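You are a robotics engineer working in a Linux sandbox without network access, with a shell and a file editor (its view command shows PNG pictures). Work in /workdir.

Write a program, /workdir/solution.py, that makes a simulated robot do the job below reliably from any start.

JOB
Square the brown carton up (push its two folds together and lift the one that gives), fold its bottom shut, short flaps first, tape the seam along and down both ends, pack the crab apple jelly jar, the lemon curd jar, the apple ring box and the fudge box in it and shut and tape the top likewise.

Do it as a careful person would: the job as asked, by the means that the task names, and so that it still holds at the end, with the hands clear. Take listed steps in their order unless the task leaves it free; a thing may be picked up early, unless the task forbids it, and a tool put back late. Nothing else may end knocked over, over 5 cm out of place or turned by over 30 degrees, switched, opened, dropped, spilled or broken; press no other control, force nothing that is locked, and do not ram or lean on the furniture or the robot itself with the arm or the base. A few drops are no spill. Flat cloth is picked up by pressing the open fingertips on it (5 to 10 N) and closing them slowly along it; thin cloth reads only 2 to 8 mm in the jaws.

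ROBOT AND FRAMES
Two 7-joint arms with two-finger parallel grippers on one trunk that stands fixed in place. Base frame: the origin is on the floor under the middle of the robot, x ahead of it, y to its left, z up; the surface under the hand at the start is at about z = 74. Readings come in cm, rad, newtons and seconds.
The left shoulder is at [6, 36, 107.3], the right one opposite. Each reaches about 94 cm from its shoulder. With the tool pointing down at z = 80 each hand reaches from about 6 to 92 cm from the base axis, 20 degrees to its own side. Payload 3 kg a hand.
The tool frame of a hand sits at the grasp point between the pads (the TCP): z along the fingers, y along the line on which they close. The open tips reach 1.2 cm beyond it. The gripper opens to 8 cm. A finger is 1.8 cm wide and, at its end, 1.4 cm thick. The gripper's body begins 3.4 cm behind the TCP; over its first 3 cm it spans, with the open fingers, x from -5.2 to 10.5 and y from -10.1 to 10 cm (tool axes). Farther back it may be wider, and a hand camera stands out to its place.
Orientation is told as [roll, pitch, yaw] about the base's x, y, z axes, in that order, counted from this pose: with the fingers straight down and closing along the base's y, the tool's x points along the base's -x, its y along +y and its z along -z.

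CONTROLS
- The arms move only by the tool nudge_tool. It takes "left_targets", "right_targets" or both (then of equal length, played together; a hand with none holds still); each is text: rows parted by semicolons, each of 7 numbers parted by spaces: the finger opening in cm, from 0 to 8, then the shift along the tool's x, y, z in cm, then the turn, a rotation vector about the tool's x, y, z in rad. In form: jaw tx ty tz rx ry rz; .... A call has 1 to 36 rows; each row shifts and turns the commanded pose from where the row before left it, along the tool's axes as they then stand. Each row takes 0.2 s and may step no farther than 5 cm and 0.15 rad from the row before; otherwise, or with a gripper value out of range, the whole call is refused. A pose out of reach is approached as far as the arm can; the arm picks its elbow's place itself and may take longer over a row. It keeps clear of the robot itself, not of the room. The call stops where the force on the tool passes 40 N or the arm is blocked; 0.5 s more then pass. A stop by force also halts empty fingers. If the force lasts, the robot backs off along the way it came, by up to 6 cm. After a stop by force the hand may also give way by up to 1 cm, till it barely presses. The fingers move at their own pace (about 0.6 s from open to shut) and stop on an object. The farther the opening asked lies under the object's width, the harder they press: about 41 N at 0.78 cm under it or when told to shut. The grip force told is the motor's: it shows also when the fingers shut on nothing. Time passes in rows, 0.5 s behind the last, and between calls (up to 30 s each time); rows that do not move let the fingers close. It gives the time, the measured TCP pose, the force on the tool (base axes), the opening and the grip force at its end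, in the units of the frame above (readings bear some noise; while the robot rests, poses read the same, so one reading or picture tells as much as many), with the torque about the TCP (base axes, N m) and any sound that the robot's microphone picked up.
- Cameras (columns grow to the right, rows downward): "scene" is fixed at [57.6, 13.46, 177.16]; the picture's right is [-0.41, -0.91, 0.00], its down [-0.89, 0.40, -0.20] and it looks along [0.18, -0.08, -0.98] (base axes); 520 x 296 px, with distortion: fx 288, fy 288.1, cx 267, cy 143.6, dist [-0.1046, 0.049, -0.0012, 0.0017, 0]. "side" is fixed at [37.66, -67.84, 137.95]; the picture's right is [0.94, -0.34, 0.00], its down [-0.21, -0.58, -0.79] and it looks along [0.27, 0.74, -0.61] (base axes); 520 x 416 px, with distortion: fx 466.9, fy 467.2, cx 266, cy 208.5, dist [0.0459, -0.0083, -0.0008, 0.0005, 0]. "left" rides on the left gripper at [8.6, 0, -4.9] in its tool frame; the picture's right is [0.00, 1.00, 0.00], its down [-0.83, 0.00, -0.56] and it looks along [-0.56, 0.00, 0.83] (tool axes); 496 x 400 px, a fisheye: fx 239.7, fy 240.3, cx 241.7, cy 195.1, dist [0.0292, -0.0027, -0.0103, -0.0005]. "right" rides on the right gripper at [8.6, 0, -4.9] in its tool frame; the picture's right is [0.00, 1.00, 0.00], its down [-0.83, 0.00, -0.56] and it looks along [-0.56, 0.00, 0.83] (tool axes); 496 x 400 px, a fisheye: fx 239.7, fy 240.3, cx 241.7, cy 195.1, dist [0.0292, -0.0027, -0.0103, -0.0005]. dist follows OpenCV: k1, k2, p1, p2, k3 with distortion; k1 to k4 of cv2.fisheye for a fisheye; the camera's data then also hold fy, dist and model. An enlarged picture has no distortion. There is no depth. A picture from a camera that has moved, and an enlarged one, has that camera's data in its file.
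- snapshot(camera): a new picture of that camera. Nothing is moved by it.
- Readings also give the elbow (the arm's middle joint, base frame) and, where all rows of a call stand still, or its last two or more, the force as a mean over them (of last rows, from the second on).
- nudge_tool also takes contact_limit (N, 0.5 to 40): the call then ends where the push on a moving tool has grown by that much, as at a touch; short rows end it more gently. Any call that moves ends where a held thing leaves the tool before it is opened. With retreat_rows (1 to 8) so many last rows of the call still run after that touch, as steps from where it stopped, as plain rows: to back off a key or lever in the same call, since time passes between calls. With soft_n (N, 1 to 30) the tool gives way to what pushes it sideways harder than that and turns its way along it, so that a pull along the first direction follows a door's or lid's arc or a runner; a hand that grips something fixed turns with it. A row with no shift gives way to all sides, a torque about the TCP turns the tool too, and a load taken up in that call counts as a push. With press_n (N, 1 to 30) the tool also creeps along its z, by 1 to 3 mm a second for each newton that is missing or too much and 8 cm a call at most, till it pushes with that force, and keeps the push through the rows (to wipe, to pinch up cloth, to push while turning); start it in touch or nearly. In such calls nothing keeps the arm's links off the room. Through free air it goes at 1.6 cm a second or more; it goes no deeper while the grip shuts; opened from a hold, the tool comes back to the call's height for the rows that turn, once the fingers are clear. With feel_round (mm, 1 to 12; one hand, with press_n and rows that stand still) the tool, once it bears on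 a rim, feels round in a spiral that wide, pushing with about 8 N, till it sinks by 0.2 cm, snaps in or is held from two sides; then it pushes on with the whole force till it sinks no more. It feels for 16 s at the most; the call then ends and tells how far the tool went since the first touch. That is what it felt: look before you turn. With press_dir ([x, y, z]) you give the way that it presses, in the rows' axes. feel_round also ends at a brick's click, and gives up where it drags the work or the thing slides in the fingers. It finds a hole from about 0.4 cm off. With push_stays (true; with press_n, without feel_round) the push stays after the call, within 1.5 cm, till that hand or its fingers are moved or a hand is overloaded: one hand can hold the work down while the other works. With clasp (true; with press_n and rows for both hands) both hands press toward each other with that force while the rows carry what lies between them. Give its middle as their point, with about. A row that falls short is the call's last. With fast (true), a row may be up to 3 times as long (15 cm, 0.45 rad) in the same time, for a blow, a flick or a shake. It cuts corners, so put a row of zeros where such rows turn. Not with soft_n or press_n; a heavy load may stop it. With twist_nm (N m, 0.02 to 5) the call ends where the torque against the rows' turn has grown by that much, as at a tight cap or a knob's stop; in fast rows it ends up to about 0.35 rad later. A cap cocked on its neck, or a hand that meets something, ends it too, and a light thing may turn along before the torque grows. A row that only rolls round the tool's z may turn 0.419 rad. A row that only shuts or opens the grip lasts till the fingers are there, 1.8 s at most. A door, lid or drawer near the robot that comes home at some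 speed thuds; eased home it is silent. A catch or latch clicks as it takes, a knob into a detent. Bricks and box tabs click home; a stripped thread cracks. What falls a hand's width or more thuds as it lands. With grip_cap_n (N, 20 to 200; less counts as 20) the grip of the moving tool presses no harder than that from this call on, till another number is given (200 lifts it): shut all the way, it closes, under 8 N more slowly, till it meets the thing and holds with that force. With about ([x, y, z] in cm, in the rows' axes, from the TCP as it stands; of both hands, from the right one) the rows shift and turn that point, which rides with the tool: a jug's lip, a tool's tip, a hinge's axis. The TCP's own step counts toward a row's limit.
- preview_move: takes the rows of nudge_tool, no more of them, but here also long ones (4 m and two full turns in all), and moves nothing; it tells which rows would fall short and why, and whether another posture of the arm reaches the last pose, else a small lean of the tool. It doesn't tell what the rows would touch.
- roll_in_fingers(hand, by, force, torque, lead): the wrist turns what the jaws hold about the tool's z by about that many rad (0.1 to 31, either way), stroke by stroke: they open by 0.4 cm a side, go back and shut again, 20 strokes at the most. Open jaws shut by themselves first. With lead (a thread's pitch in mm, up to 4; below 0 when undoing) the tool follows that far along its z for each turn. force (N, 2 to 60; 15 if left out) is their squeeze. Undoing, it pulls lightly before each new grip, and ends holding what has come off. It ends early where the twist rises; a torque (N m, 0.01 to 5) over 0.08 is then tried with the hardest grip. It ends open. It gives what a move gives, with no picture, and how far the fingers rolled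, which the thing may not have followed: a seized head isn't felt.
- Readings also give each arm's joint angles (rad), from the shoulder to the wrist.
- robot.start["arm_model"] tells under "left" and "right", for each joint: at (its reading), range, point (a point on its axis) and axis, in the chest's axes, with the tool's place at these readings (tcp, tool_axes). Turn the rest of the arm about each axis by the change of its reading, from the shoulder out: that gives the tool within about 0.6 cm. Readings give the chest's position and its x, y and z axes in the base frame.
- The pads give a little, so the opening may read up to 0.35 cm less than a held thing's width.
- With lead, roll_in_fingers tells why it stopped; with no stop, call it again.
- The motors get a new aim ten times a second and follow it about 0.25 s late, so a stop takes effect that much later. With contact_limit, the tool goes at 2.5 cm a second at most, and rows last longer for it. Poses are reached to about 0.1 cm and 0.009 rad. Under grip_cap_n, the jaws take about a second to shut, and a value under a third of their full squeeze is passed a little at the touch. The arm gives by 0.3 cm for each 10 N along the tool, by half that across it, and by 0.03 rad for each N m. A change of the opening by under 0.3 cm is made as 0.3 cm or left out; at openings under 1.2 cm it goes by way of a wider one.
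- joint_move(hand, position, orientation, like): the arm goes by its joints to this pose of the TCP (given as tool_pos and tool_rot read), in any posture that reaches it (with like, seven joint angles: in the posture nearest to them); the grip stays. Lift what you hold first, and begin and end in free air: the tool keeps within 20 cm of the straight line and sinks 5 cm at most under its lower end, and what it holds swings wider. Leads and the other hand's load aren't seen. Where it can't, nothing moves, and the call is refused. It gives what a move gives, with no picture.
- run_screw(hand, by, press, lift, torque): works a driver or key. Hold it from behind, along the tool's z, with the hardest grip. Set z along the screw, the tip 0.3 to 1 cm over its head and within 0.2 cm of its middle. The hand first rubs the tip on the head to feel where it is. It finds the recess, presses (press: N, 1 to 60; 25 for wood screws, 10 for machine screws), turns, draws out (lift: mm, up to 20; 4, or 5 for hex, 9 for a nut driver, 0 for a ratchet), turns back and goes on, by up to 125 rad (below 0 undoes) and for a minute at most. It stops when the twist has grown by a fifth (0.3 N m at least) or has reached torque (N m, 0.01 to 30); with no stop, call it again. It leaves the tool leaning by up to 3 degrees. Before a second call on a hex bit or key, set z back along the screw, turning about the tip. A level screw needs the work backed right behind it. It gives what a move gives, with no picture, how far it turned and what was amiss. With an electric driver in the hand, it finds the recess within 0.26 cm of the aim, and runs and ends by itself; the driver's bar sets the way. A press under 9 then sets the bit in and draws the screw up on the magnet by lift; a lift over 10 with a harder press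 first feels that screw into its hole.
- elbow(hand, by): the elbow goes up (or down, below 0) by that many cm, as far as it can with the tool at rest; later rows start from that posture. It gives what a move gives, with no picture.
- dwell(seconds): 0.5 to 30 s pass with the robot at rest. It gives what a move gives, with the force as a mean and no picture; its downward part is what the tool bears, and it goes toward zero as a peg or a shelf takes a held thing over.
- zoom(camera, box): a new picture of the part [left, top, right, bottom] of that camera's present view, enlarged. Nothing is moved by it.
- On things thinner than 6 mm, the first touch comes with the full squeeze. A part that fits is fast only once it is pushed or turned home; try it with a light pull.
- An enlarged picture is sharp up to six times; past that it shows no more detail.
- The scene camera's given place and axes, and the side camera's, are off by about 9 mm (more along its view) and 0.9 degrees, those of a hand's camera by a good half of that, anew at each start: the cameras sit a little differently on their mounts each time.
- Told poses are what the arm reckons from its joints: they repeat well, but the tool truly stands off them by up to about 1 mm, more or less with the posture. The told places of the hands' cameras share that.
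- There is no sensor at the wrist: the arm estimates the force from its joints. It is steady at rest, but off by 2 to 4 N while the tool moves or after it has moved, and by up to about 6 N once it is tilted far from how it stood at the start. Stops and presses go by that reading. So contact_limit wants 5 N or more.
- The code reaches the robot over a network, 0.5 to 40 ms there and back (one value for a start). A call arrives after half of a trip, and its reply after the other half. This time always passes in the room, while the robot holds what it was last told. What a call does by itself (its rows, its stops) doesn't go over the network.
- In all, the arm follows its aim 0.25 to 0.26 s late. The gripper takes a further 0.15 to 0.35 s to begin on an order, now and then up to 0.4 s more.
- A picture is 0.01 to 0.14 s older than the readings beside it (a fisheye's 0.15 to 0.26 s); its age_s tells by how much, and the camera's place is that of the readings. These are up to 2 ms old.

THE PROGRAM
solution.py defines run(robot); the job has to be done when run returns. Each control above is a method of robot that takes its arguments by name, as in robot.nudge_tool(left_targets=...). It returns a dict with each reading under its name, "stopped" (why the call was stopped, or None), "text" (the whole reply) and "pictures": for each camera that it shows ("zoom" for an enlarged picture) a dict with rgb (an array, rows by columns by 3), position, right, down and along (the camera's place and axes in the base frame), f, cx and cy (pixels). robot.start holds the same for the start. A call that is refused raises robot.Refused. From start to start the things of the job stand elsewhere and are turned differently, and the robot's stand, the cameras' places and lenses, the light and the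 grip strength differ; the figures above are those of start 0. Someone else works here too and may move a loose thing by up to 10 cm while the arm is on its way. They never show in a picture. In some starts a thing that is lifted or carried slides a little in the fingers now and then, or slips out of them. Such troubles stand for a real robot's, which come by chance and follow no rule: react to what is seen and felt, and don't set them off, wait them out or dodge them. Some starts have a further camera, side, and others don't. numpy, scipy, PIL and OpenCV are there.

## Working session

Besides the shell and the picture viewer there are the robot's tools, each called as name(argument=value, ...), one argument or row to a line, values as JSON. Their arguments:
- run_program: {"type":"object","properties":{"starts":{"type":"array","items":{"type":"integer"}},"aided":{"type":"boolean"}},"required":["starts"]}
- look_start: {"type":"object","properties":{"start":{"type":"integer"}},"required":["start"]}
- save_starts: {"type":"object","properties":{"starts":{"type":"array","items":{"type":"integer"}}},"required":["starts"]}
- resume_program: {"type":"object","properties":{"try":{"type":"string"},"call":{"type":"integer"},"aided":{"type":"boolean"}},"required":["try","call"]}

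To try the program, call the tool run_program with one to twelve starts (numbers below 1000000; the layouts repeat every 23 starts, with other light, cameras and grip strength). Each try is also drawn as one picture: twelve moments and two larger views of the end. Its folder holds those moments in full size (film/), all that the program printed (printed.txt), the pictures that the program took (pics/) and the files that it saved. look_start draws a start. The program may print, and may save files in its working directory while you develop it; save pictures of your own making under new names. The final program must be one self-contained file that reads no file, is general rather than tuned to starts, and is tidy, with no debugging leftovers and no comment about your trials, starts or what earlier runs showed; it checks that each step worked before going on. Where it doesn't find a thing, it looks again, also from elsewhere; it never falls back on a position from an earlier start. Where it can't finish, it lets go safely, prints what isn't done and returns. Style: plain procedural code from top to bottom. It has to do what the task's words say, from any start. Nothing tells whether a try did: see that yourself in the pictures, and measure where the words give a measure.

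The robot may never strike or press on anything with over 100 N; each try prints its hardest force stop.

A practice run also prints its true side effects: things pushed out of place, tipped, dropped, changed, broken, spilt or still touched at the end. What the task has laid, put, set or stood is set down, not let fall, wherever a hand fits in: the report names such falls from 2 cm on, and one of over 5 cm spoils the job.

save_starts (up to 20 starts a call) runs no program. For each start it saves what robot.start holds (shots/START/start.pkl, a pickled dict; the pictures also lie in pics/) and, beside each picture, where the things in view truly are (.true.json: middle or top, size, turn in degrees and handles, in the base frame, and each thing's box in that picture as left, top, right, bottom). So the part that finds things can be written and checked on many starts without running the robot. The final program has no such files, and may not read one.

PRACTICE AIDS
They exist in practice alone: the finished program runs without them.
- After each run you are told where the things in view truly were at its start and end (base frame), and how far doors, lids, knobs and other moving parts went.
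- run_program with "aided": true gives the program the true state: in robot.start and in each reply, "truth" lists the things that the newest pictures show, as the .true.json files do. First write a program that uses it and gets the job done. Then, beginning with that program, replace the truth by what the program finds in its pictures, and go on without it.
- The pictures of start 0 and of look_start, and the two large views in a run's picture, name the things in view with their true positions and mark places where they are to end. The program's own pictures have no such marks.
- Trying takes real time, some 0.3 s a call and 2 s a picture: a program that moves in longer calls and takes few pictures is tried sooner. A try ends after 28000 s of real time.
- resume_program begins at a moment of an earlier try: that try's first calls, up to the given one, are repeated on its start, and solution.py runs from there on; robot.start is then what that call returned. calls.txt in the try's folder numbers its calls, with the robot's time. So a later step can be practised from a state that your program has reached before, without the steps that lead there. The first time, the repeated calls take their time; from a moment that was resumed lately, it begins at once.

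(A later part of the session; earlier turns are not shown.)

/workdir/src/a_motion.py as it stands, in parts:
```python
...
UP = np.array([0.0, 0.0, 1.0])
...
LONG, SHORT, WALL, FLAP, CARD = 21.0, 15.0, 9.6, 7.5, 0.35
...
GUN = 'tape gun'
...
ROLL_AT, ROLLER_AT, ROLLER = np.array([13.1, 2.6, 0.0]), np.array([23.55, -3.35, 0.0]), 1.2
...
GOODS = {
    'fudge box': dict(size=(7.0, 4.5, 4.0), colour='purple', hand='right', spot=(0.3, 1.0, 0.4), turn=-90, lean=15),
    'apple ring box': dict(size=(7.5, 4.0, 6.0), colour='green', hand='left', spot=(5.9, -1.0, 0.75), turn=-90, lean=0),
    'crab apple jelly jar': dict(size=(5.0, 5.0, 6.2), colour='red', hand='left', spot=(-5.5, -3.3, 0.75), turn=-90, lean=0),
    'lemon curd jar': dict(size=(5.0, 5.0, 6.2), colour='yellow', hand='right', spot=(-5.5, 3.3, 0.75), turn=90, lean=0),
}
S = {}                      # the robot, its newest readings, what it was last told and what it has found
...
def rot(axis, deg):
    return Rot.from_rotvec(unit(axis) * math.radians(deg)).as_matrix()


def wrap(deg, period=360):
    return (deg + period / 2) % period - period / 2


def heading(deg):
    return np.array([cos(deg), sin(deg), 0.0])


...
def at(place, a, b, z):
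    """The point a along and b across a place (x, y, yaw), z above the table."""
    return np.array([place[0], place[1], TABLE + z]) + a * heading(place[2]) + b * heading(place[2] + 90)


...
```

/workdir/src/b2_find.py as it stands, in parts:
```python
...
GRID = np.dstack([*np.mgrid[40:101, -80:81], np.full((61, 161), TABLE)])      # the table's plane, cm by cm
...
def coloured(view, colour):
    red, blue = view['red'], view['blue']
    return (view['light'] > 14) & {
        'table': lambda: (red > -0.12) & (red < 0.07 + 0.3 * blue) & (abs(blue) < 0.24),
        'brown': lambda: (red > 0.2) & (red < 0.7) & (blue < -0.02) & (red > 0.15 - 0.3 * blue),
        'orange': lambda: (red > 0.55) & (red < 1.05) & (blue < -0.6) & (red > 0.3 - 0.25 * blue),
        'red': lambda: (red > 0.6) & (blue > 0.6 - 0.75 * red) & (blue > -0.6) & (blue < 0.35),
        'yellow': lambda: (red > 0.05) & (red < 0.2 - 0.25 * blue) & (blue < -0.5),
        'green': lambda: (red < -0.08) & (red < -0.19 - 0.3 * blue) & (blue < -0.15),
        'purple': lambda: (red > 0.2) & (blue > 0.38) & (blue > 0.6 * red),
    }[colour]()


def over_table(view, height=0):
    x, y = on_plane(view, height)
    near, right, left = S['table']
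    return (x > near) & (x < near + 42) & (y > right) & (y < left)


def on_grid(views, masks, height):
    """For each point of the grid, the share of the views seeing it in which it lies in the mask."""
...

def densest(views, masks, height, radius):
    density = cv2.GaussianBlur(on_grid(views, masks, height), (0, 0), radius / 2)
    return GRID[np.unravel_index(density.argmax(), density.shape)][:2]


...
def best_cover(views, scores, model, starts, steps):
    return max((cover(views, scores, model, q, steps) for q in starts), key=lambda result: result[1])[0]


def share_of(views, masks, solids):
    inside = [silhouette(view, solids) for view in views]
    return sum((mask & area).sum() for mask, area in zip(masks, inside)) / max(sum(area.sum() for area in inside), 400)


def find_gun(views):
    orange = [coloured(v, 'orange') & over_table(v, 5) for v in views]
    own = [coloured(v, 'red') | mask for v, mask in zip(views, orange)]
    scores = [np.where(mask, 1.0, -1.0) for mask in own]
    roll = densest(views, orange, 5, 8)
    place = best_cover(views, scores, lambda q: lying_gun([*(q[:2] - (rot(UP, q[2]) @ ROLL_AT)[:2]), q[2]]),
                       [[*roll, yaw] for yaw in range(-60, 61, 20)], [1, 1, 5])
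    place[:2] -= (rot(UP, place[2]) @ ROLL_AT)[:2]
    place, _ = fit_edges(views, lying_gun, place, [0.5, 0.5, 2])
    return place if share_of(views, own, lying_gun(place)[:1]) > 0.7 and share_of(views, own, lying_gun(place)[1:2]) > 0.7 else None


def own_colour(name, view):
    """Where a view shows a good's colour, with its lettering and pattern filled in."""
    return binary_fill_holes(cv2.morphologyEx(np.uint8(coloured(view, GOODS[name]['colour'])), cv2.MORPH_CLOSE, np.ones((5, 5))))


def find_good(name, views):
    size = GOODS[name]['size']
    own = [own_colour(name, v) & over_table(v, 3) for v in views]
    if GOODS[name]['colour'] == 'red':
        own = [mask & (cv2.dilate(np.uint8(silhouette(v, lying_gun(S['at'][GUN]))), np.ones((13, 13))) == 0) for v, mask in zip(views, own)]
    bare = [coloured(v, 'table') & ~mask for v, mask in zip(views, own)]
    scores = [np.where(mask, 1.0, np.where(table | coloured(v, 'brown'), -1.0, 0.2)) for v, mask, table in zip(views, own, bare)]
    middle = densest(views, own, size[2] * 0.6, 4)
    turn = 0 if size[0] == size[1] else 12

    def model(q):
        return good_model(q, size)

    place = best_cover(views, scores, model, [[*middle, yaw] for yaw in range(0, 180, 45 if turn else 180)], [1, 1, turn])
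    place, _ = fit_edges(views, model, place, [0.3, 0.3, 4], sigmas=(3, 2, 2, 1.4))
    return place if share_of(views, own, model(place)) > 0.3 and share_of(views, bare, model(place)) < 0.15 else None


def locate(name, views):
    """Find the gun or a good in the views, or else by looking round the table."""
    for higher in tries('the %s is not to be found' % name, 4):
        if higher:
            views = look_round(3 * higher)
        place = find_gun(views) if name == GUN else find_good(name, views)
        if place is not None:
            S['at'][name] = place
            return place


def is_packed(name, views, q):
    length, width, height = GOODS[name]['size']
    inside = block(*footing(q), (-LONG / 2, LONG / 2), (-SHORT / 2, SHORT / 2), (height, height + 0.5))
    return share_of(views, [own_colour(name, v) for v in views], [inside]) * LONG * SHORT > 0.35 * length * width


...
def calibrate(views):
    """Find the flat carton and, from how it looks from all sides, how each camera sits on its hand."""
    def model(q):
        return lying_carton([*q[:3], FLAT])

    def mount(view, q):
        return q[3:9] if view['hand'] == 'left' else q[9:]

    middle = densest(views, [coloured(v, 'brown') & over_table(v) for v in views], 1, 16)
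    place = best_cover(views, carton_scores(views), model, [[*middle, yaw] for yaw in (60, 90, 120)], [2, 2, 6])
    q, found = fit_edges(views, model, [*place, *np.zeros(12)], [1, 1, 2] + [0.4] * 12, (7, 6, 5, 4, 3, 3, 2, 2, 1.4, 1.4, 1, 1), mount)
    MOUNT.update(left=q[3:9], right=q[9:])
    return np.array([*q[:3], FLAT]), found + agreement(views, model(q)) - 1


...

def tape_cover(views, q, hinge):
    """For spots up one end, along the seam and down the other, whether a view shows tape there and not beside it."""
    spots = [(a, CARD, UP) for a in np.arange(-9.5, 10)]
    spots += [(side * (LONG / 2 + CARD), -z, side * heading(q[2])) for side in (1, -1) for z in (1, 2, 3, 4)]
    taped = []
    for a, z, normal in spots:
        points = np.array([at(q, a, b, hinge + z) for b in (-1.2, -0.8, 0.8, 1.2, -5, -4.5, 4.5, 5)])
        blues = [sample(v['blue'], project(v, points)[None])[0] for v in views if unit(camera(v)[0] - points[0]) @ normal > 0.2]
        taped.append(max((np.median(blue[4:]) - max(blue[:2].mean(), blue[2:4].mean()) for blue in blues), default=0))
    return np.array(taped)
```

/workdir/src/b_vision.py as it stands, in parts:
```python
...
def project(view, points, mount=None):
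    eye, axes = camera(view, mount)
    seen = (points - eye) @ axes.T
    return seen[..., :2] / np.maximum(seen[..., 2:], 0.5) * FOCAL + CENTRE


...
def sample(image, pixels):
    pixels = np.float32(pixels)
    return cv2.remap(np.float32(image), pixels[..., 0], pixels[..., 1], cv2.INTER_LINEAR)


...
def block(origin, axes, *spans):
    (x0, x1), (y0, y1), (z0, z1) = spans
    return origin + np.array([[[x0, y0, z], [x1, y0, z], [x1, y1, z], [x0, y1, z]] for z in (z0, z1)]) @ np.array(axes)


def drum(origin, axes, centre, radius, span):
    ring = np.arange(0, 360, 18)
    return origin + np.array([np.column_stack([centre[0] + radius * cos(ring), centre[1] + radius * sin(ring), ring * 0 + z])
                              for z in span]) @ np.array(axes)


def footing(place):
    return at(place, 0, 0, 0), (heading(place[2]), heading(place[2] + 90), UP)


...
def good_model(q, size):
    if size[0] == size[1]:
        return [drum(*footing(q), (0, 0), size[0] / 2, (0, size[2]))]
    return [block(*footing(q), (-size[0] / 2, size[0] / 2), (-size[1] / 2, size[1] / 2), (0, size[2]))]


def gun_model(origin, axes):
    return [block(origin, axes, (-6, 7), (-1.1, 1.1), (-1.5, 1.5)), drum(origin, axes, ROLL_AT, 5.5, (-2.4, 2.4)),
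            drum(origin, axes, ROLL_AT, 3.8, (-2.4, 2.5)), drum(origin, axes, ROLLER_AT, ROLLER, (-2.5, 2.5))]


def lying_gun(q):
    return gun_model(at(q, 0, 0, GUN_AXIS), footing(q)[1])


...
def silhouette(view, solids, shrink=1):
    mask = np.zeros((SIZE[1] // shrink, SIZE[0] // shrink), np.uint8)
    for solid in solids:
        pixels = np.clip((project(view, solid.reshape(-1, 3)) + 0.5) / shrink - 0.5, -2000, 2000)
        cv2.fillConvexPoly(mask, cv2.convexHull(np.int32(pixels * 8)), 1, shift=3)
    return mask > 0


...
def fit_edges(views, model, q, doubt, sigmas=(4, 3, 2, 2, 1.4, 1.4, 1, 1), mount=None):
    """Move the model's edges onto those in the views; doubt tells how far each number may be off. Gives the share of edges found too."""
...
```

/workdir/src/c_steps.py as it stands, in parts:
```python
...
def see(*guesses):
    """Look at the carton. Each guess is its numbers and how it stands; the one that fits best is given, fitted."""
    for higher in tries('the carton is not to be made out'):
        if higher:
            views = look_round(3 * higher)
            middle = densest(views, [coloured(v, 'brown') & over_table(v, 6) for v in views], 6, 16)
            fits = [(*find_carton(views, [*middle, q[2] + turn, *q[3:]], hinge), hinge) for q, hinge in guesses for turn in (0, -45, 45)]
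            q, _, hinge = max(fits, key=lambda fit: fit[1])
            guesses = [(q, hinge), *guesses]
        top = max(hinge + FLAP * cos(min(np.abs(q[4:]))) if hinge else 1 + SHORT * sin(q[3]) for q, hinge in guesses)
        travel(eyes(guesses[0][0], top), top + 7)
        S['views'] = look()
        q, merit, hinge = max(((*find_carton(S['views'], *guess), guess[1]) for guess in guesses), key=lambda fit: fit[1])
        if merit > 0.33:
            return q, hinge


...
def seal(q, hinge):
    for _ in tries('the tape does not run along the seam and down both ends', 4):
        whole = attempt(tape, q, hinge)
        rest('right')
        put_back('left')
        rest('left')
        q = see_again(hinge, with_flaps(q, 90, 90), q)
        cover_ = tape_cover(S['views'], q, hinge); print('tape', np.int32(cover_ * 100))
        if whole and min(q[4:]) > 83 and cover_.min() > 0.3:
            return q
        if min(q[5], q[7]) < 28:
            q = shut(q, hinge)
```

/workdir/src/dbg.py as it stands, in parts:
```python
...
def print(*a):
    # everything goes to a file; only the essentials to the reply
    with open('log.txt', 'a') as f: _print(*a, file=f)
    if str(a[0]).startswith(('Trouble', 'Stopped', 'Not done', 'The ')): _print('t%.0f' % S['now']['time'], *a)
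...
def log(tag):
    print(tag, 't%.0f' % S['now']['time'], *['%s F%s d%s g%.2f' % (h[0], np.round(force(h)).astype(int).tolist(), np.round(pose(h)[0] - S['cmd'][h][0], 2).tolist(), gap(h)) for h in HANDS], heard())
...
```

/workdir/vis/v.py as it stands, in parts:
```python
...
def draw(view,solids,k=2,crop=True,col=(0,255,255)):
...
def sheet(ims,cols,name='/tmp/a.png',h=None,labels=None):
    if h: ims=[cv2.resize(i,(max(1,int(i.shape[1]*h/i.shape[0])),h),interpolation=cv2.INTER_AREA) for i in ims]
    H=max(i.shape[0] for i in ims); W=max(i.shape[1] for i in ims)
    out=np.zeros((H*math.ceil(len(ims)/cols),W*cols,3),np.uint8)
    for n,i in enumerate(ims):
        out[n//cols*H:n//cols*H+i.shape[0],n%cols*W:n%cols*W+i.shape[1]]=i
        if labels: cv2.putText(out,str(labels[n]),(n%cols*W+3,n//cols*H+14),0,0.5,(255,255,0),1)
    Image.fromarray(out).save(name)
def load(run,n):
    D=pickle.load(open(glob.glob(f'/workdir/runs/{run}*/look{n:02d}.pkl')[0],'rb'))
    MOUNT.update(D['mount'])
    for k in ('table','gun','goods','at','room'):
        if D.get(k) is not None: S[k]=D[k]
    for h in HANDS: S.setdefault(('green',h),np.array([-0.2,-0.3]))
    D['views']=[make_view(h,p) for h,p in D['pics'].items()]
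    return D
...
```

View /tmp/a.png

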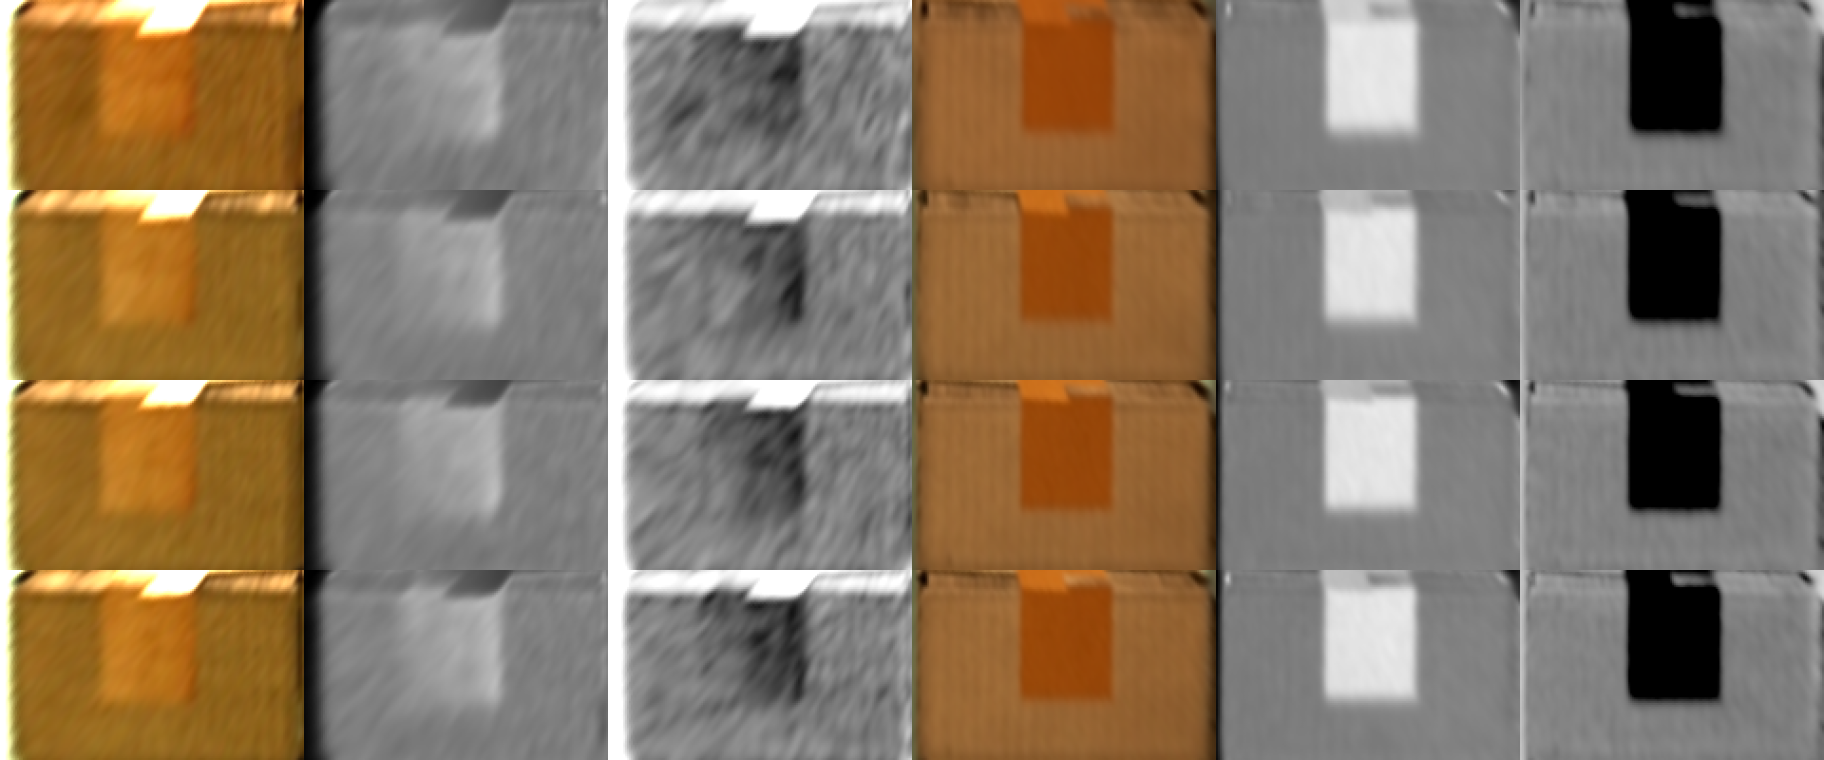

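```bash
cd /workdir && python3 - <<'E'
import re
p='src/b2_find.py'; s=open(p).read()
s=s.replace("""        'red': lambda: (red > 0.6) & (blue > 0.6 - 0.75 * red) & (blue > -0.6) & (blue < 0.35),
        'yellow': lambda: (red > 0.05) & (red < 0.2 - 0.25 * blue) & (blue < -0.5),
        'green': lambda: (red < -0.08) & (red < -0.19 - 0.3 * blue) & (blue < -0.15),
        'purple': lambda: (red > 0.2) & (blue > 0.38) & (blue > 0.6 * red),
""","""        'red': lambda: (red > 0.33) & (blue > 0.37 - 0.62 * red) & (blue < 0.2 + 0.2 * red),
        'yellow': lambda: (red > 0.07) & (red < 0.17 - 0.25 * blue) & (blue < -0.3),
        'green': lambda: (red < -0.05) & (red < 0.03 + 0.3 * blue) & (blue < -0.13),
        'purple': lambda: (red > 0.2) & (blue > 0.33) & (blue > 0.7 * red),
""")
s=s.replace("""def densest(views, masks, height, radius):
    density = cv2.GaussianBlur(on_grid(views, masks, height), (0, 0), radius / 2)
    return GRID[np.unravel_index(density.argmax(), density.shape)][:2]
""","""def densest(views, masks, height, radius, count=1):
    \"\"\"The spots on the table, at a height over it, round which the masks lie densest.\"\"\"
    density = cv2.GaussianBlur(on_grid(views, masks, height), (0, 0), radius / 2)
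    peaks = (density == cv2.dilate(density, np.ones((7, 7)))) & (density >= 0.3 * density.max())
    return GRID[peaks][np.argsort(-density[peaks])[:count], :2]
""")
a=s.index('def find_gun'); b=s.index('def own_colour')
s=s[:a]+'''def find_gun(views):
    """The gun is known by its red parts: the handle and the hub of the roll."""
    def red_parts(q):
        return lying_gun([*(q[:2] - (rot(UP, q[2]) @ ROLL_AT)[:2]), q[2]])[:2]

    red = [coloured(v, 'red') & over_table(v, 4) for v in views]
    starts = [[*hub, yaw] for hub in densest(views, red, 5, 6, 3) for yaw in range(-80, 81, 20)]
    place = best_cover(views, [np.where(mask, 1.0, -0.5) for mask in red], red_parts, starts, [1, 1, 5])
    place[:2] -= (rot(UP, place[2]) @ ROLL_AT)[:2]
    place, _ = fit_edges(views, lying_gun, place, [0.5, 0.5, 2])
    return place if min(share_of(views, red, [part]) for part in lying_gun(place)[:2]) > 0.45 else None


'''+s[b:]
a=s.index('def find_good'); b=s.index('def locate')
s=s[:a]+'''def find_good(name, views):
    def model(q):
        return good_model(q, size)

    size = GOODS[name]['size']
    own = telling = [own_colour(name, v) & over_table(v, 3) for v in views]
    if GOODS[name]['colour'] == 'red':
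        gun = find_gun(views)
        gun = lying_gun(S['at'][GUN] if gun is None else gun)
        telling = [mask & (cv2.dilate(np.uint8(silhouette(v, gun)), np.ones((9, 9))) == 0) for v, mask in zip(views, own)]
    bare = [(coloured(v, 'table') | coloured(v, 'brown')) & ~mask for v, mask in zip(views, own)]
    scores = [np.where(mask, 1.0, np.where(other, -1.0, 0.1)) for mask, other in zip(telling, bare)]
    turn = 0 if size[0] == size[1] else 12
    starts = [[*middle, yaw] for middle in densest(views, telling, size[2] * 0.6, 4, 2) for yaw in range(0, 180, 45 if turn else 180)]
    place, _ = fit_edges(views, model, best_cover(views, scores, model, starts, [1, 1, turn]), [0.3, 0.3, 4], sigmas=(3, 2, 2, 1.4))
    S['shares'] = share_of(views, telling, model(place)), share_of(views, bare, model(place))
    return place if share_of(views, telling, model(place)) > 0.25 and share_of(views, bare, model(place)) < 0.25 else None


'''+s[b:]
s=s.replace("middle = densest(views, [coloured(v, 'brown') & over_table(v) for v in views], 1, 16)","middle = densest(views, [coloured(v, 'brown') & over_table(v) for v in views], 1, 16)[0]")
a=s.index('def tape_cover')
s=s[:a]+'''def tape_contrast(views, q, hinge):
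    """For spots along the seam and down each end, by how much both halves of the tape's track differ from the card beside it."""
    def contrast(view, a, z, run):
        points = np.array([[[at(q, a, b + db, hinge + z) + d * run for db in (-0.3, 0, 0.3) for d in (-0.5, 0, 0.5)] for b in pair]
                           for pair in ((-1.1, -3.9), (1.1, 3.9))])
        level = np.log(sample(view['rgb'], project(view, points.reshape(4, -1, 3))).mean(axis=1) + 20)
        return np.linalg.norm(level[::2] - level[1::2], axis=1).min()

    along = heading(q[2])
    seam = [max(contrast(view, a, CARD, along) for view in views) for a in np.arange(-9, 10)]
    ends = [[contrast(view, side * (LONG / 2 + CARD), -z, UP) for z in (2, 3, 4)] for side, view in zip((1, -1), views)]
    return np.array(seam), np.array(ends)
'''
open(p,'w').write(s)
p='src/b_vision.py'; s=open(p).read()
s=s.replace("""    return [block(origin, axes, (-6, 7), (-1.1, 1.1), (-1.5, 1.5)), drum(origin, axes, ROLL_AT, 5.5, (-2.4, 2.4)),
            drum(origin, axes, ROLL_AT, 3.8, (-2.4, 2.5)), drum(origin, axes, ROLLER_AT, ROLLER, (-2.5, 2.5))]""",
"""    return [block(origin, axes, (-6, 7), (-1.1, 1.1), (-1.5, 1.5)), drum(origin, axes, ROLL_AT, 3.8, (2.3, 2.5)),
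            drum(origin, axes, ROLL_AT, 5.5, (-2.4, 2.4)), drum(origin, axes, ROLLER_AT, ROLLER, (-2.5, 2.5))]""")
open(p,'w').write(s)
p='src/c_steps.py'; s=open(p).read()
s=s.replace("for v in views], 6, 16)\n","for v in views], 6, 16)[0]\n")
open(p,'w').write(s)
E
cd vis; cat > reg.py <<'E'
# regression of find_gun / find_good on all dumps
from v import *
def truth_of(T,name):
    g=T.get('red tape gun' if name==GUN else name)
    if not g: return None
    return np.array([*g['handles'][0][:2],g['yaw']]) if name==GUN else np.array([*g['centre'][:2],g['yaw']])
def test(tag,views,T,names):
    out=[]
    for name in names:
        t0=time.process_time()
        q=find_gun(views) if name==GUN else find_good(name,views); t=truth_of(T,name)
        if name==GUN and q is not None: S['at'][GUN]=q
        e=None if q is None or t is None else q-t
        if e is not None: e[2]=wrap(e[2],180) if 'jar' not in name else 0
        out.append('%s %s %s%s'%(name[:4],'NONE' if q is None else '?' if e is None else np.round(e,1).tolist(),'' if name==GUN else '%.2f/%.2f'%S['shares'],' !!!' if e is not None and (np.hypot(*e[:2])>0.7 or abs(e[2])>6) else ''))
    print(tag,' | '.join(out),flush=True)
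for arg in sys.argv[1:]:
    run,what=arg.split(':')
    for w in what.split(','):
        if w[0]=='r':
            ns=range(int(w[1:]),int(w[1:])+3); T={}; views=[]
            for n in ns: D=load(run,n); T.update(D['truth']); views+=D['views']
            if ns[0]==1: load(run,4)
            S.setdefault('at',{})
            test(run+' '+w,views,T,[GUN,*GOODS])
        else:
            n=int(w.rstrip('gfacl')); D=load(run,n)
            k=w[-1] if not w[-1].isdigit() else D['kind'][0]
            test(run+' '+w,D['views'],D['truth'],[{'g':GUN,**{g[0]:g for g in GOODS}}[k]])
E
grep -h "^look" ../runs/065_start102/log.txt | cut -c1-30 | tr '\n' ';'; time python3 reg.py 065_start101:r1,4a,r5,r8,r11 065_start104:r1,r4,r7 065_start103:r1,r4,10,11,12,13,21,24g,r25,r28 065_start102:r1,4,5,6,14,17,20
```

```text
look 3 t11 flat [69.1, -6.3, 1;look 3 t11 gun [76.5, 39.0, -2;look 3 t11 fudge box [79.4, -3;look 3 t11 apple ring box [92.;look 3 t11 crab apple jelly ja;look 3 t11 lemon curd jar [60.;look 4 t20 lemon curd jar [60.;look 5 t40 fudge box [79.3, -3;look 6 t60 apple ring box [92.;look 7 t84 lying [69.2, -6.2, ;look 8 t98 lying [68.6, -18.8,;look 9 t140 lying [68.5, -12.2;look 10 t179 upright [68.5, -1;look 11 t208 upright [68.6, -0;look 12 t242 upright [68.8, -0;look 13 t299 upright [68.7, -0;look 14 t318 gun [76.3, 38.6, ;look 16 t446 upright [68.5, -0;look 17 t461 gun [76.3, 38.3, ;look 19 t564 upright [68.5, -0;look 20 t579 gun [76.5, 38.0, ;look 22 t683 upright [68.5, -0;look 23 t698 gun [76.4, 37.8, ;look 25 t803 upright [68.4, -0;065_start101 r1 tape [0.3, 0.0, 0.7]  | fudg [-0.0, -0.1, -0.2] 0.76/0.04 | appl [0.1, 0.1, -0.2] 0.92/0.04 | crab [0.2, 0.5, 0.0] 0.45/0.24 | lemo [-0.2, -0.1, 0.0] 0.61/0.20
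065_start101 4a appl [0.1, -0.1, -1.2] 0.92/0.08
065_start101 r5 tape [0.3, 0.0, 0.5]  | fudg [-0.1, -0.0, 0.0] 0.77/0.04 | appl [0.1, 0.2, -0.1] 0.91/0.04 | crab [0.2, 0.4, 0.0] 0.54/0.21 | lemo [-0.2, -0.1, 0.0] 0.66/0.14
065_start101 r8 tape [0.2, 0.0, 0.3]  | fudg [-0.0, -0.0, 0.1] 0.74/0.04 | appl [0.1, 0.2, -0.0] 0.89/0.05 | crab NONE 0.48/0.27 | lemo [-0.2, -0.1, 0.0] 0.64/0.18
065_start101 r11 tape [0.3, 0.0, 0.4]  | fudg [-0.0, -0.0, 0.5] 0.73/0.04 | appl [0.1, 0.1, -0.6] 0.89/0.06 | crab NONE 0.45/0.28 | lemo [-0.2, -0.1, 0.0] 0.62/0.19
065_start104 r1 tape [0.2, -0.1, 0.8]  | fudg [0.0, -0.1, 0.6] 0.54/0.08 | appl [0.2, 0.1, -1.0] 0.82/0.03 | crab [0.3, 0.3, 0.0] 0.36/0.21 | lemo [0.0, -0.1, 0.0] 0.73/0.10
065_start104 r4 tape [0.3, -0.0, 0.8]  | fudg [0.1, -0.1, 0.9] 0.59/0.06 | appl [0.2, 0.1, -0.8] 0.84/0.04 | crab [0.3, 0.2, 0.0] 0.35/0.24 | lemo [-0.0, -0.0, 0.0] 0.69/0.07
065_start104 r7 tape [0.3, -0.0, 0.7]  | fudg [0.0, -0.1, -0.5] 0.66/0.05 | appl [0.2, 0.1, -0.9] 0.81/0.04 | crab NONE 0.39/0.28 | lemo [0.0, -0.0, 0.0] 0.63/0.08
065_start103 r1 tape [0.2, -0.1, 0.6]  | fudg [-0.1, -0.1, 3.8] 0.46/0.05 | appl [0.1, -0.0, -0.6] 0.69/0.03 | crab NONE 0.35/0.25 | lemo [-0.1, -0.1, 0.0] 0.58/0.16
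065_start103 r4 tape [0.1, -0.0, 0.5]  | fudg [-0.0, -0.2, 5.2] 0.44/0.04 | appl [0.1, -0.0, -0.6] 0.69/0.03 | crab NONE 0.39/0.27 | lemo [-0.1, -0.2, 0.0] 0.56/0.15
065_start103 10 crab [-0.2, 0.3, 0.0] 0.56/0.16
065_start103 11 lemo [-0.0, 0.1, 0.0] 0.85/0.06
065_start103 12 fudg [-0.1, 0.0, 0.6] 0.99/0.00
065_start103 13 appl [-0.2, -0.0, -0.1] 0.99/0.01
065_start103 21 tape [0.1, -0.3, 1.1] 
065_start103 24g tape [0.1, -0.3, 0.9] 
065_start103 r25 tape [0.0, 0.0, 0.2]  | fudg [0.0, -0.3, 1.0] 0.49/0.07 | appl [0.2, 0.5, 2.5] 0.39/0.03 | crab NONE 0.44/0.35 | lemo [0.0, -0.2, 0.0] 0.57/0.12
065_start103 r28 tape [0.1, 0.0, 0.3]  | fudg [-0.0, -0.2, -0.1] 0.62/0.06 | appl [0.2, 0.5, 2.8] 0.57/0.03 | crab NONE 0.48/0.30 | lemo [-0.0, -0.2, 0.0] 0.61/0.09
065_start102 r1 tape [0.2, 0.2, 1.5]  | fudg [0.2, -0.1, -1.3] 0.70/0.08 | appl [0.1, 0.3, -0.3] 0.97/0.01 | crab NONE 0.50/0.25 | lemo [0.1, -0.2, 0.0] 0.47/0.08
065_start102 4 lemo [0.0, -0.1, 0.0] 0.75/0.00
065_start102 5 fudg [0.1, -0.1, 0.1] 0.95/0.00
065_start102 6 appl [0.1, -0.0, -0.0] 1.00/0.00
065_start102 14 tape [-0.0, -0.2, 1.2] 
065_start102 17 tape [-0.0, -0.2, 1.4] 
065_start102 20 tape [-0.0, -0.3, 1.4] 
real	0m49.945s
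user	0m49.842s
sys	0m0.352s
```

```bash
cd /workdir/vis && cat > t14.py <<'E'
from v import *
ims=[]
name='crab apple jelly jar'
for run,n,k in (('065_start103',10,0),('065_start101',4,0),('065_start101',1,0),('065_start104',2,0),('065_start104',2,1),('065_start103',11,0)):
    D=load(run,n); 
    if n<4: load(run,4)
    if n==11: name='lemon curd jar'
    v=D['views'][k]; g=D['truth'][name]; m=good_model([*g['centre'][:2],0],GOODS[name]['size']); print(g['centre'],g['size'])
    ims.append(draw(v,m,5))
    vv=dict(v); vv['rgb']=np.dstack([own_colour(name,v)*255,coloured(v,'table')*120,coloured(v,'brown')*255]).astype(np.float32)
    ims.append(draw(vv,m,5))
sheet(ims,4,h=330)
E
python3 t14.py
```

```text
[60.7, 6.5, 77.1] [5.0, 5.0, 6.2]
[72.7, 26.3, 77.1] [5.0, 5.0, 6.2]
[72.7, 26.3, 77.1] [5.0, 5.0, 6.2]
[75.8, 23.5, 77.1] [5.0, 5.0, 6.2]
[75.8, 23.5, 77.1] [5.0, 5.0, 6.2]
[63.8, -41.0, 77.1] [5.0, 5.0, 6.2]
```

View /tmp/a.png

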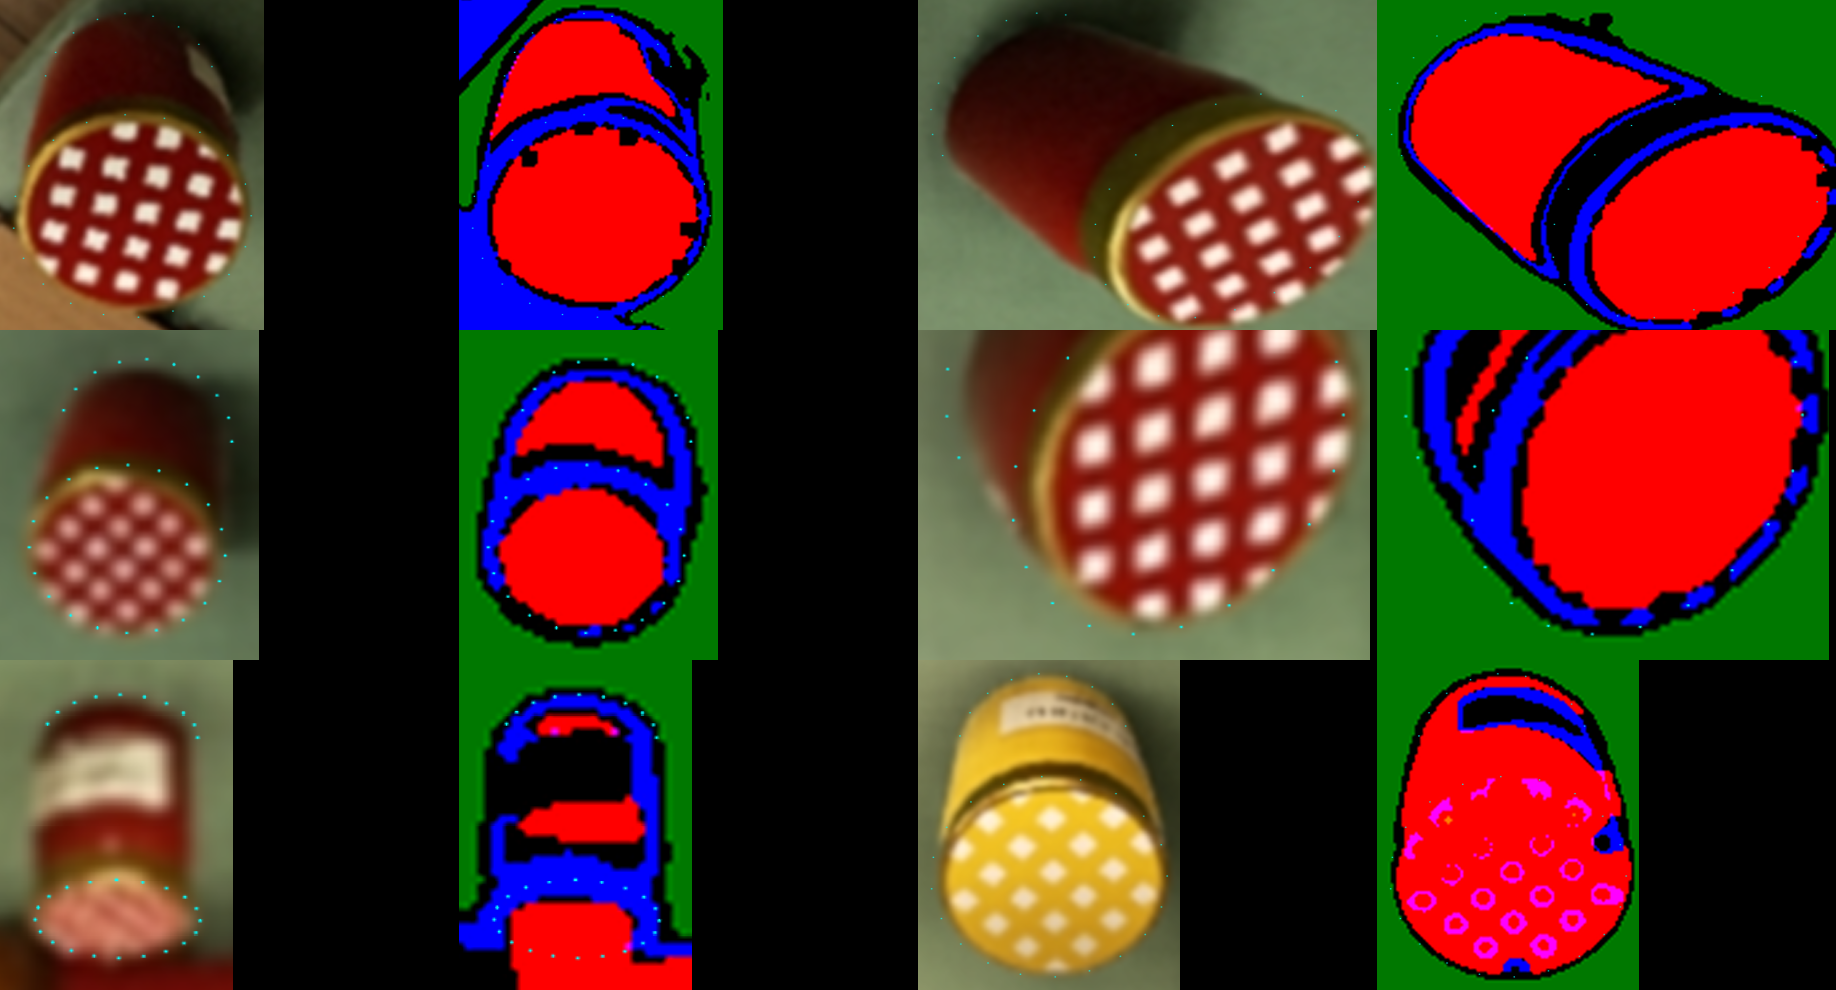

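```bash
cd /workdir && python3 - <<'E'
p='src/b2_find.py'; s=open(p).read()
s=s.replace("""    bare = [(coloured(v, 'table') | coloured(v, 'brown')) & ~mask for v, mask in zip(views, own)]
""","""    bare = [(coloured(v, 'table') | (cv2.erode(np.uint8(coloured(v, 'brown')), np.ones((7, 7))) > 0)) & ~mask for v, mask in zip(views, own)]
""")
s=s.replace("> 0.25 and share_of(views, bare, model(place)) < 0.25","> 0.22 and share_of(views, bare, model(place)) < 0.18")
open(p,'w').write(s)
p='src/b_vision.py'; s=open(p).read()
s=s.replace("[drum(*footing(q), (0, 0), size[0] / 2, (0, size[2]))]","[drum(*footing(q), (0, 0), size[0] / 2 - 0.13, (0.15, size[2]))]")
open(p,'w').write(s)
E
cd vis; (python3 reg.py 065_start101:r1,4a,4c,r8 065_start104:r1,r7 > /tmp/r1 &  python3 reg.py 065_start103:r1,10,11,r25 065_start102:r1,4 >/tmp/r2; wait; cat /tmp/r1 /tmp/r2)
cat > t15.py <<'E'
from v import *
for f in sorted(glob.glob('/workdir/runs/06[05]*/look*.pkl')):
    D=pickle.load(open(f,'rb'))
    if D.get('kind')!='upright' or len(D['pics'])<2 or min(D['found'][4:])<40: continue
    run=f.split('/')[3]; n=int(f[-6:-4]); D=load(run,n)
    seam,ends=tape_contrast(D['views'],D['found'],D['hinge'])
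    print(run,n,np.round(D['found'][4:]),'seam min %.2f max %.2f'%(seam.min(),seam.max()),np.round(ends,2).tolist())
E
python3 t15.py
```

```text
065_start101 r1 tape [0.3, 0.0, 0.7]  | fudg [-0.0, -0.1, 0.0] 0.76/0.02 | appl [0.1, 0.1, -0.2] 0.92/0.04 | crab [0.1, 0.1, 0.0] 0.47/0.01 | lemo [-0.1, -0.1, 0.0] 0.66/0.03
065_start101 4a appl [0.1, -0.1, -1.2] 0.92/0.08
065_start101 4c crab [0.3, -0.3, 0.0] 0.74/0.00
065_start101 r8 tape [0.2, 0.0, 0.3]  | fudg [-0.0, -0.0, 0.1] 0.74/0.03 | appl [0.1, 0.2, -0.0] 0.89/0.05 | crab [0.2, 0.1, 0.0] 0.52/0.00 | lemo [-0.2, -0.1, 0.0] 0.68/0.03
065_start104 r1 tape [0.2, -0.1, 0.8]  | fudg [0.0, -0.1, 0.6] 0.54/0.08 | appl [0.2, 0.1, -1.0] 0.82/0.01 | crab [0.2, 0.2, 0.0] 0.39/0.02 | lemo [0.0, -0.1, 0.0] 0.77/0.02
065_start104 r7 tape [0.3, -0.0, 0.7]  | fudg [0.0, -0.1, -0.5] 0.66/0.05 | appl [0.2, 0.1, -0.7] 0.81/0.01 | crab [0.2, 0.1, 0.0] 0.42/0.01 | lemo [0.0, -0.0, 0.0] 0.67/0.02
065_start103 r1 tape [0.2, -0.1, 0.6]  | fudg [-0.1, -0.1, 3.8] 0.46/0.04 | appl [0.1, -0.0, -0.6] 0.69/0.03 | crab [0.0, -0.0, 0.0] 0.38/0.00 | lemo [-0.2, -0.1, 0.0] 0.62/0.01
065_start103 10 crab [-0.1, 0.1, 0.0] 0.61/0.00
065_start103 11 lemo [-0.1, 0.1, 0.0] 0.88/0.00
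065_start103 r25 tape [0.0, 0.0, 0.2]  | fudg [0.0, -0.3, 1.0] 0.49/0.07 | appl [0.2, 0.5, 2.5] 0.39/0.02 | crab [-0.1, 0.1, 0.0] 0.48/0.09 | lemo [0.1, -0.2, 0.0] 0.62/0.01
065_start102 r1 tape [0.2, 0.2, 1.5]  | fudg [0.2, -0.1, -1.3] 0.70/0.08 | appl [0.1, 0.3, -0.3] 0.97/0.01 | crab [-0.1, 0.2, 0.0] 0.53/0.00 | lemo [0.0, -0.1, 0.0] 0.49/0.01
065_start102 4 lemo [-0.0, -0.0, 0.0] 0.78/0.00Traceback (most recent call last):
  File "/workdir/vis/t15.py", line 4, in <module>
    if D.get('kind')!='upright' or len(D['pics'])<2 or min(D['found'][4:])<40: continue
                                                           ~^^^^^^^^^
KeyError: 'found'
```

```bash
cd /workdir/vis; sed -i "s/if D.get('kind')!='upright' or len(D\['pics'\])<2 or min(D\['found'\]\[4:\])<40: continue/q=D.get('found',D.get('true'))\n    if D.get('kind')!='upright' or len(D['pics'])<2 or q is None or min(q[4:])<-20: continue/; s/D\['views'\],D\['found'\]/D['views'],q/; s/np.round(D\['found'\]\[4:\])/np.round(q[4:])/" t15.py; python3 t15.py
```

```text
060_start24 10 [ 0.  0. -0.  0.] seam min 0.03 max 0.47 [[0.009999999776482582, 0.009999999776482582, 0.019999999552965164], [0.0, 0.0, 0.009999999776482582]]
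060_start24 11 [ 0.  0. -0. -0.] seam min 0.08 max 0.40 [[0.009999999776482582, 0.009999999776482582, 0.029999999329447746], [0.029999999329447746, 0.029999999329447746, 0.009999999776482582]]
060_start24 12 [68. -2. 70. -1.] seam min 0.06 max 0.56 [[0.09000000357627869, 0.10999999940395355, 0.09000000357627869], [0.009999999776482582, 0.0, 0.019999999552965164]]
060_start24 13 [89. 53. 89. 53.] seam min 0.01 max 0.54 [[0.03999999910593033, 0.009999999776482582, 0.019999999552965164], [0.0, 0.009999999776482582, 0.009999999776482582]]
060_start24 16 [90. 90. 90. 90.] seam min 0.01 max 0.80 [[0.05999999865889549, 0.05999999865889549, 0.05999999865889549], [0.9300000071525574, 0.9100000262260437, 0.9100000262260437]]
060_start24 17 [90. 90. 90. 90.] seam min 0.01 max 0.85 [[0.009999999776482582, 0.009999999776482582, 0.009999999776482582], [0.550000011920929, 0.5299999713897705, 0.5099999904632568]]
060_start24 18 [ 0.  1.  0. -0.] seam min 0.03 max 0.38 [[0.009999999776482582, 0.019999999552965164, 0.009999999776482582], [0.009999999776482582, 0.05999999865889549, 0.20999999344348907]]
060_start24 19 [0. 1. 0. 0.] seam min 0.09 max 0.77 [[0.05000000074505806, 0.03999999910593033, 0.05000000074505806], [0.009999999776482582, 0.019999999552965164, 0.2800000011920929]]
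060_start24 33 [-11. -11. -15. -10.] seam min 0.08 max 1.61 [[0.03999999910593033, 0.029999999329447746, 0.09000000357627869], [0.03999999910593033, 0.019999999552965164, 0.25999999046325684]]
060_start24 34 [ 51. -11.  52. -10.] seam min 0.04 max 0.74 [[0.03999999910593033, 0.05000000074505806, 0.11999999731779099], [0.009999999776482582, 0.009999999776482582, 0.25]]
060_start24 35 [88. 39. 88. 39.] seam min 0.07 max 1.07 [[0.03999999910593033, 0.029999999329447746, 0.07000000029802322], [0.029999999329447746, 0.009999999776482582, 0.28999999165534973]]
060_start24 38 [90. 90. 90. 90.] seam min 0.75 max 0.85 [[0.20000000298023224, 0.17000000178813934, 0.14000000059604645], [0.8700000047683716, 0.8500000238418579, 0.8199999928474426]]
065_start102 10 [-1. -0.  1.  0.] seam min 0.02 max 0.53 [[0.03999999910593033, 0.019999999552965164, 0.0], [0.009999999776482582, 0.009999999776482582, 0.0]]
065_start102 11 [-1.  0.  0.  1.] seam min 0.04 max 0.82 [[0.019999999552965164, 0.019999999552965164, 0.0], [0.009999999776482582, 0.0, 0.019999999552965164]]
065_start102 12 [67. -2. 71. -1.] seam min 0.02 max 0.64 [[0.029999999329447746, 0.019999999552965164, 0.009999999776482582], [0.019999999552965164, 0.009999999776482582, 0.0]]
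065_start102 13 [88. 52. 87. 52.] seam min 0.02 max 0.61 [[0.009999999776482582, 0.019999999552965164, 0.029999999329447746], [0.029999999329447746, 0.009999999776482582, 0.019999999552965164]]
065_start102 16 [89. 87. 90. 86.] seam min 0.74 max 0.81 [[0.2199999988079071, 0.20999999344348907, 0.20999999344348907], [0.9599999785423279, 0.9300000071525574, 0.9100000262260437]]
065_start102 19 [88. 87. 89. 86.] seam min 0.71 max 0.79 [[0.20999999344348907, 0.20999999344348907, 0.2199999988079071], [0.9599999785423279, 0.9300000071525574, 0.8999999761581421]]
065_start102 22 [87. 88. 89. 86.] seam min 0.70 max 0.77 [[0.1899999976158142, 0.20000000298023224, 0.20000000298023224], [0.9100000262260437, 0.8799999952316284, 0.8500000238418579]]
065_start102 25 [89. 89. 90. 87.] seam min 0.70 max 0.76 [[0.1899999976158142, 0.20000000298023224, 0.20999999344348907], [0.9100000262260437, 0.9100000262260437, 0.8799999952316284]]
065_start103 17 [-2.  0.  2.  0.] seam min 0.04 max 0.53 [[0.019999999552965164, 0.019999999552965164, 0.019999999552965164], [0.009999999776482582, 0.009999999776482582, 0.009999999776482582]]
065_start103 18 [-2. -0.  2.  2.] seam min 0.04 max 0.97 [[0.009999999776482582, 0.019999999552965164, 0.009999999776482582], [0.019999999552965164, 0.009999999776482582, 0.019999999552965164]]
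065_start103 19 [69. -2. 70.  0.] seam min 0.03 max 0.58 [[0.029999999329447746, 0.009999999776482582, 0.019999999552965164], [0.029999999329447746, 0.019999999552965164, 0.009999999776482582]]
065_start103 20 [87. 53. 87. 53.] seam min 0.01 max 0.52 [[0.009999999776482582, 0.03999999910593033, 0.03999999910593033], [0.009999999776482582, 0.009999999776482582, 0.0]]
065_start103 23 [90. 90. 90. 88.] seam min 0.74 max 0.92 [[0.1899999976158142, 0.1899999976158142, 0.2199999988079071], [0.8799999952316284, 0.8700000047683716, 0.8600000143051147]]
065_start103 34 [89. 90. 89. 88.] seam min 0.73 max 0.89 [[0.1899999976158142, 0.1899999976158142, 0.1899999976158142], [0.9100000262260437, 0.8999999761581421, 0.8899999856948853]]
065_start103 45 [89. 89. 89. 88.] seam min 0.71 max 0.88 [[0.1899999976158142, 0.1899999976158142, 0.1899999976158142], [0.9100000262260437, 0.8899999856948853, 0.8799999952316284]]
065_start103 56 [88. 90. 89. 88.] seam min 0.71 max 0.88 [[0.1899999976158142, 0.1899999976158142, 0.18000000715255737], [0.8999999761581421, 0.8999999761581421, 0.8899999856948853]]
```

```bash
cd /workdir && python3 - <<'E'
p='src/b2_find.py'; s=open(p).read()
a=s.index('def tape_contrast')
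s=s[:a]+'''def is_taped(views, q, hinge):
    """Whether, along the seam and down each end, both halves of the tape's track differ from the card beside it."""
    def contrast(view, a, z, run):
        points = np.array([[at(q, a, b + db, hinge + z) + d * run for db in (-0.3, 0, 0.3) for d in (-0.5, 0, 0.5)] for b in (-1.1, -3.9, 1.1, 3.9)])
        level = np.log(sample(view['rgb'], project(view, points)).mean(axis=1) + 20)
        return np.linalg.norm(level[::2] - level[1::2], axis=1).min()

    seam = [max(contrast(view, a, CARD, heading(q[2])) for view in views) for a in range(-9, 10)]
    ends = [np.median([contrast(view, side * (LONG / 2 + CARD), -z, UP) for z in (2, 3, 4)]) for side, view in zip((1, -1), views)]
    print('tape', np.round(min(seam), 2), np.round(ends, 2))
    return min(seam) > 0.2 and min(ends) > 0.09
'''
s=s.replace("    S['shares'] = share_of(views, telling, model(place)), share_of(views, bare, model(place))\n","    S['shares'] = share_of(views, telling, model(place)), share_of(views, bare, model(place))  # DEV\n")
s=s.replace("""    return share_of(views, [own_colour(name, v) for v in views], [inside]) * LONG""","""    print('packed', name, share_of(views, [own_colour(name, v) for v in views], [inside]) * LONG * SHORT / length / width)
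    return share_of(views, [own_colour(name, v) for v in views], [inside]) * LONG""")
open(p,'w').write(s)
p='src/c_steps.py'; s=open(p).read()
s=s.replace("""        cover_ = tape_cover(S['views'], q, hinge); print('tape', np.int32(cover_ * 100))
        if whole and min(q[4:]) > 83 and cover_.min() > 0.3:""","""        if whole and min(q[4:]) > 83 and is_taped(S['views'], q, hinge):""")
open(p,'w').write(s)
E
cd vis; ls; grep -n "look" ../runs/060_start24/printed.txt | cut -c1-60 | sed -n 18,40p
```

```text
corner.py
corner2.py
corner3.py
dry.py
hue.py
hue2.py
reg.py
t1.py
t10.py
t11.py
t12.py
t13.py
t14.py
t15.py
t16.py
t17.py
t18.py
t2.py
t3.py
t4.py
t5.py
t6.py
t7.py
t8.py
t9.py
v.py
78:  look 18 t483 l off [ 0.05 -0.   -0.09] q [0.2, 0.4, 0.2
80:  look 19 t510 l off [ 0.03  0.07 -0.05] q [-0.8, 0.6, 1.
82:  look 20 t547 l off [ 0.01 -0.01  0.05] q [-0.8, 0.6, 1.
84:  look 21 t556 r off [ 0.07  0.15 -0.02] q [-0.5, 1.2, 0.
88:  look 22 t578 r off [ 0.02  0.02 -0.26] q [-0.1, 0.8, 0.
89:  look 23 t583 l off [-0.04 -0.03  0.01] q [-0.8, 0.6, 1.
91:  look 24 t592 l off [ 0.01 -0.05 -0.04] q [-0.7, 0.6, 0.
95:  look 25 t611 l off [ 0.09  0.06 -0.04] q [-0.0, 1.0, 0.
96:  look 26 t614 l off [ 0.03 -0.03 -0.02] q [-0.9, 0.9, 1.
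98:  look 27 t624 l off [-0.05  0.04  0.06] q [-1.0, 0.6, 0.
102:  look 28 t646 l off [-0.12 -0.12 -0.01] q [0.1, 0.9, 0.
103:  look 29 t650 l off [ 0.05  0.04 -0.05] q [-0.9, 0.9, 1
105:  look 30 t660 r off [-0.02  0.09 -0.14] q [-1.0, 0.7, 0
109:  look 31 t680 r off [ 0.32 -0.02 -0.09] q [-0.4, 0.8, 1
110:  look 32 t684 l off [-0.01  0.02 -0.06] q [-0.8, 0.6, 1
112:  look 33 t713 l off [-0.04  0.04  0.18] q [-0.8, 0.6, 1
115:  look 34 t747 l off [-0.03 -0.03  0.13] q [-0.8, 0.6, 1
120:  look 35 t802 l off [-0.09  0.06  0.03] q [-0.9, 0.8, 1
122:  look 36 t820 l off [-0.   -0.04 -0.17] q [-0.3, 0.5, 0
124:  look 37 t829 l off [-0.04 -0.02 -0.03] q [-0.2, 0.6, 0
140:  look 38 t927 l off [-0.08 -0.    0.02] q [-0.8, 0.6, 1
```

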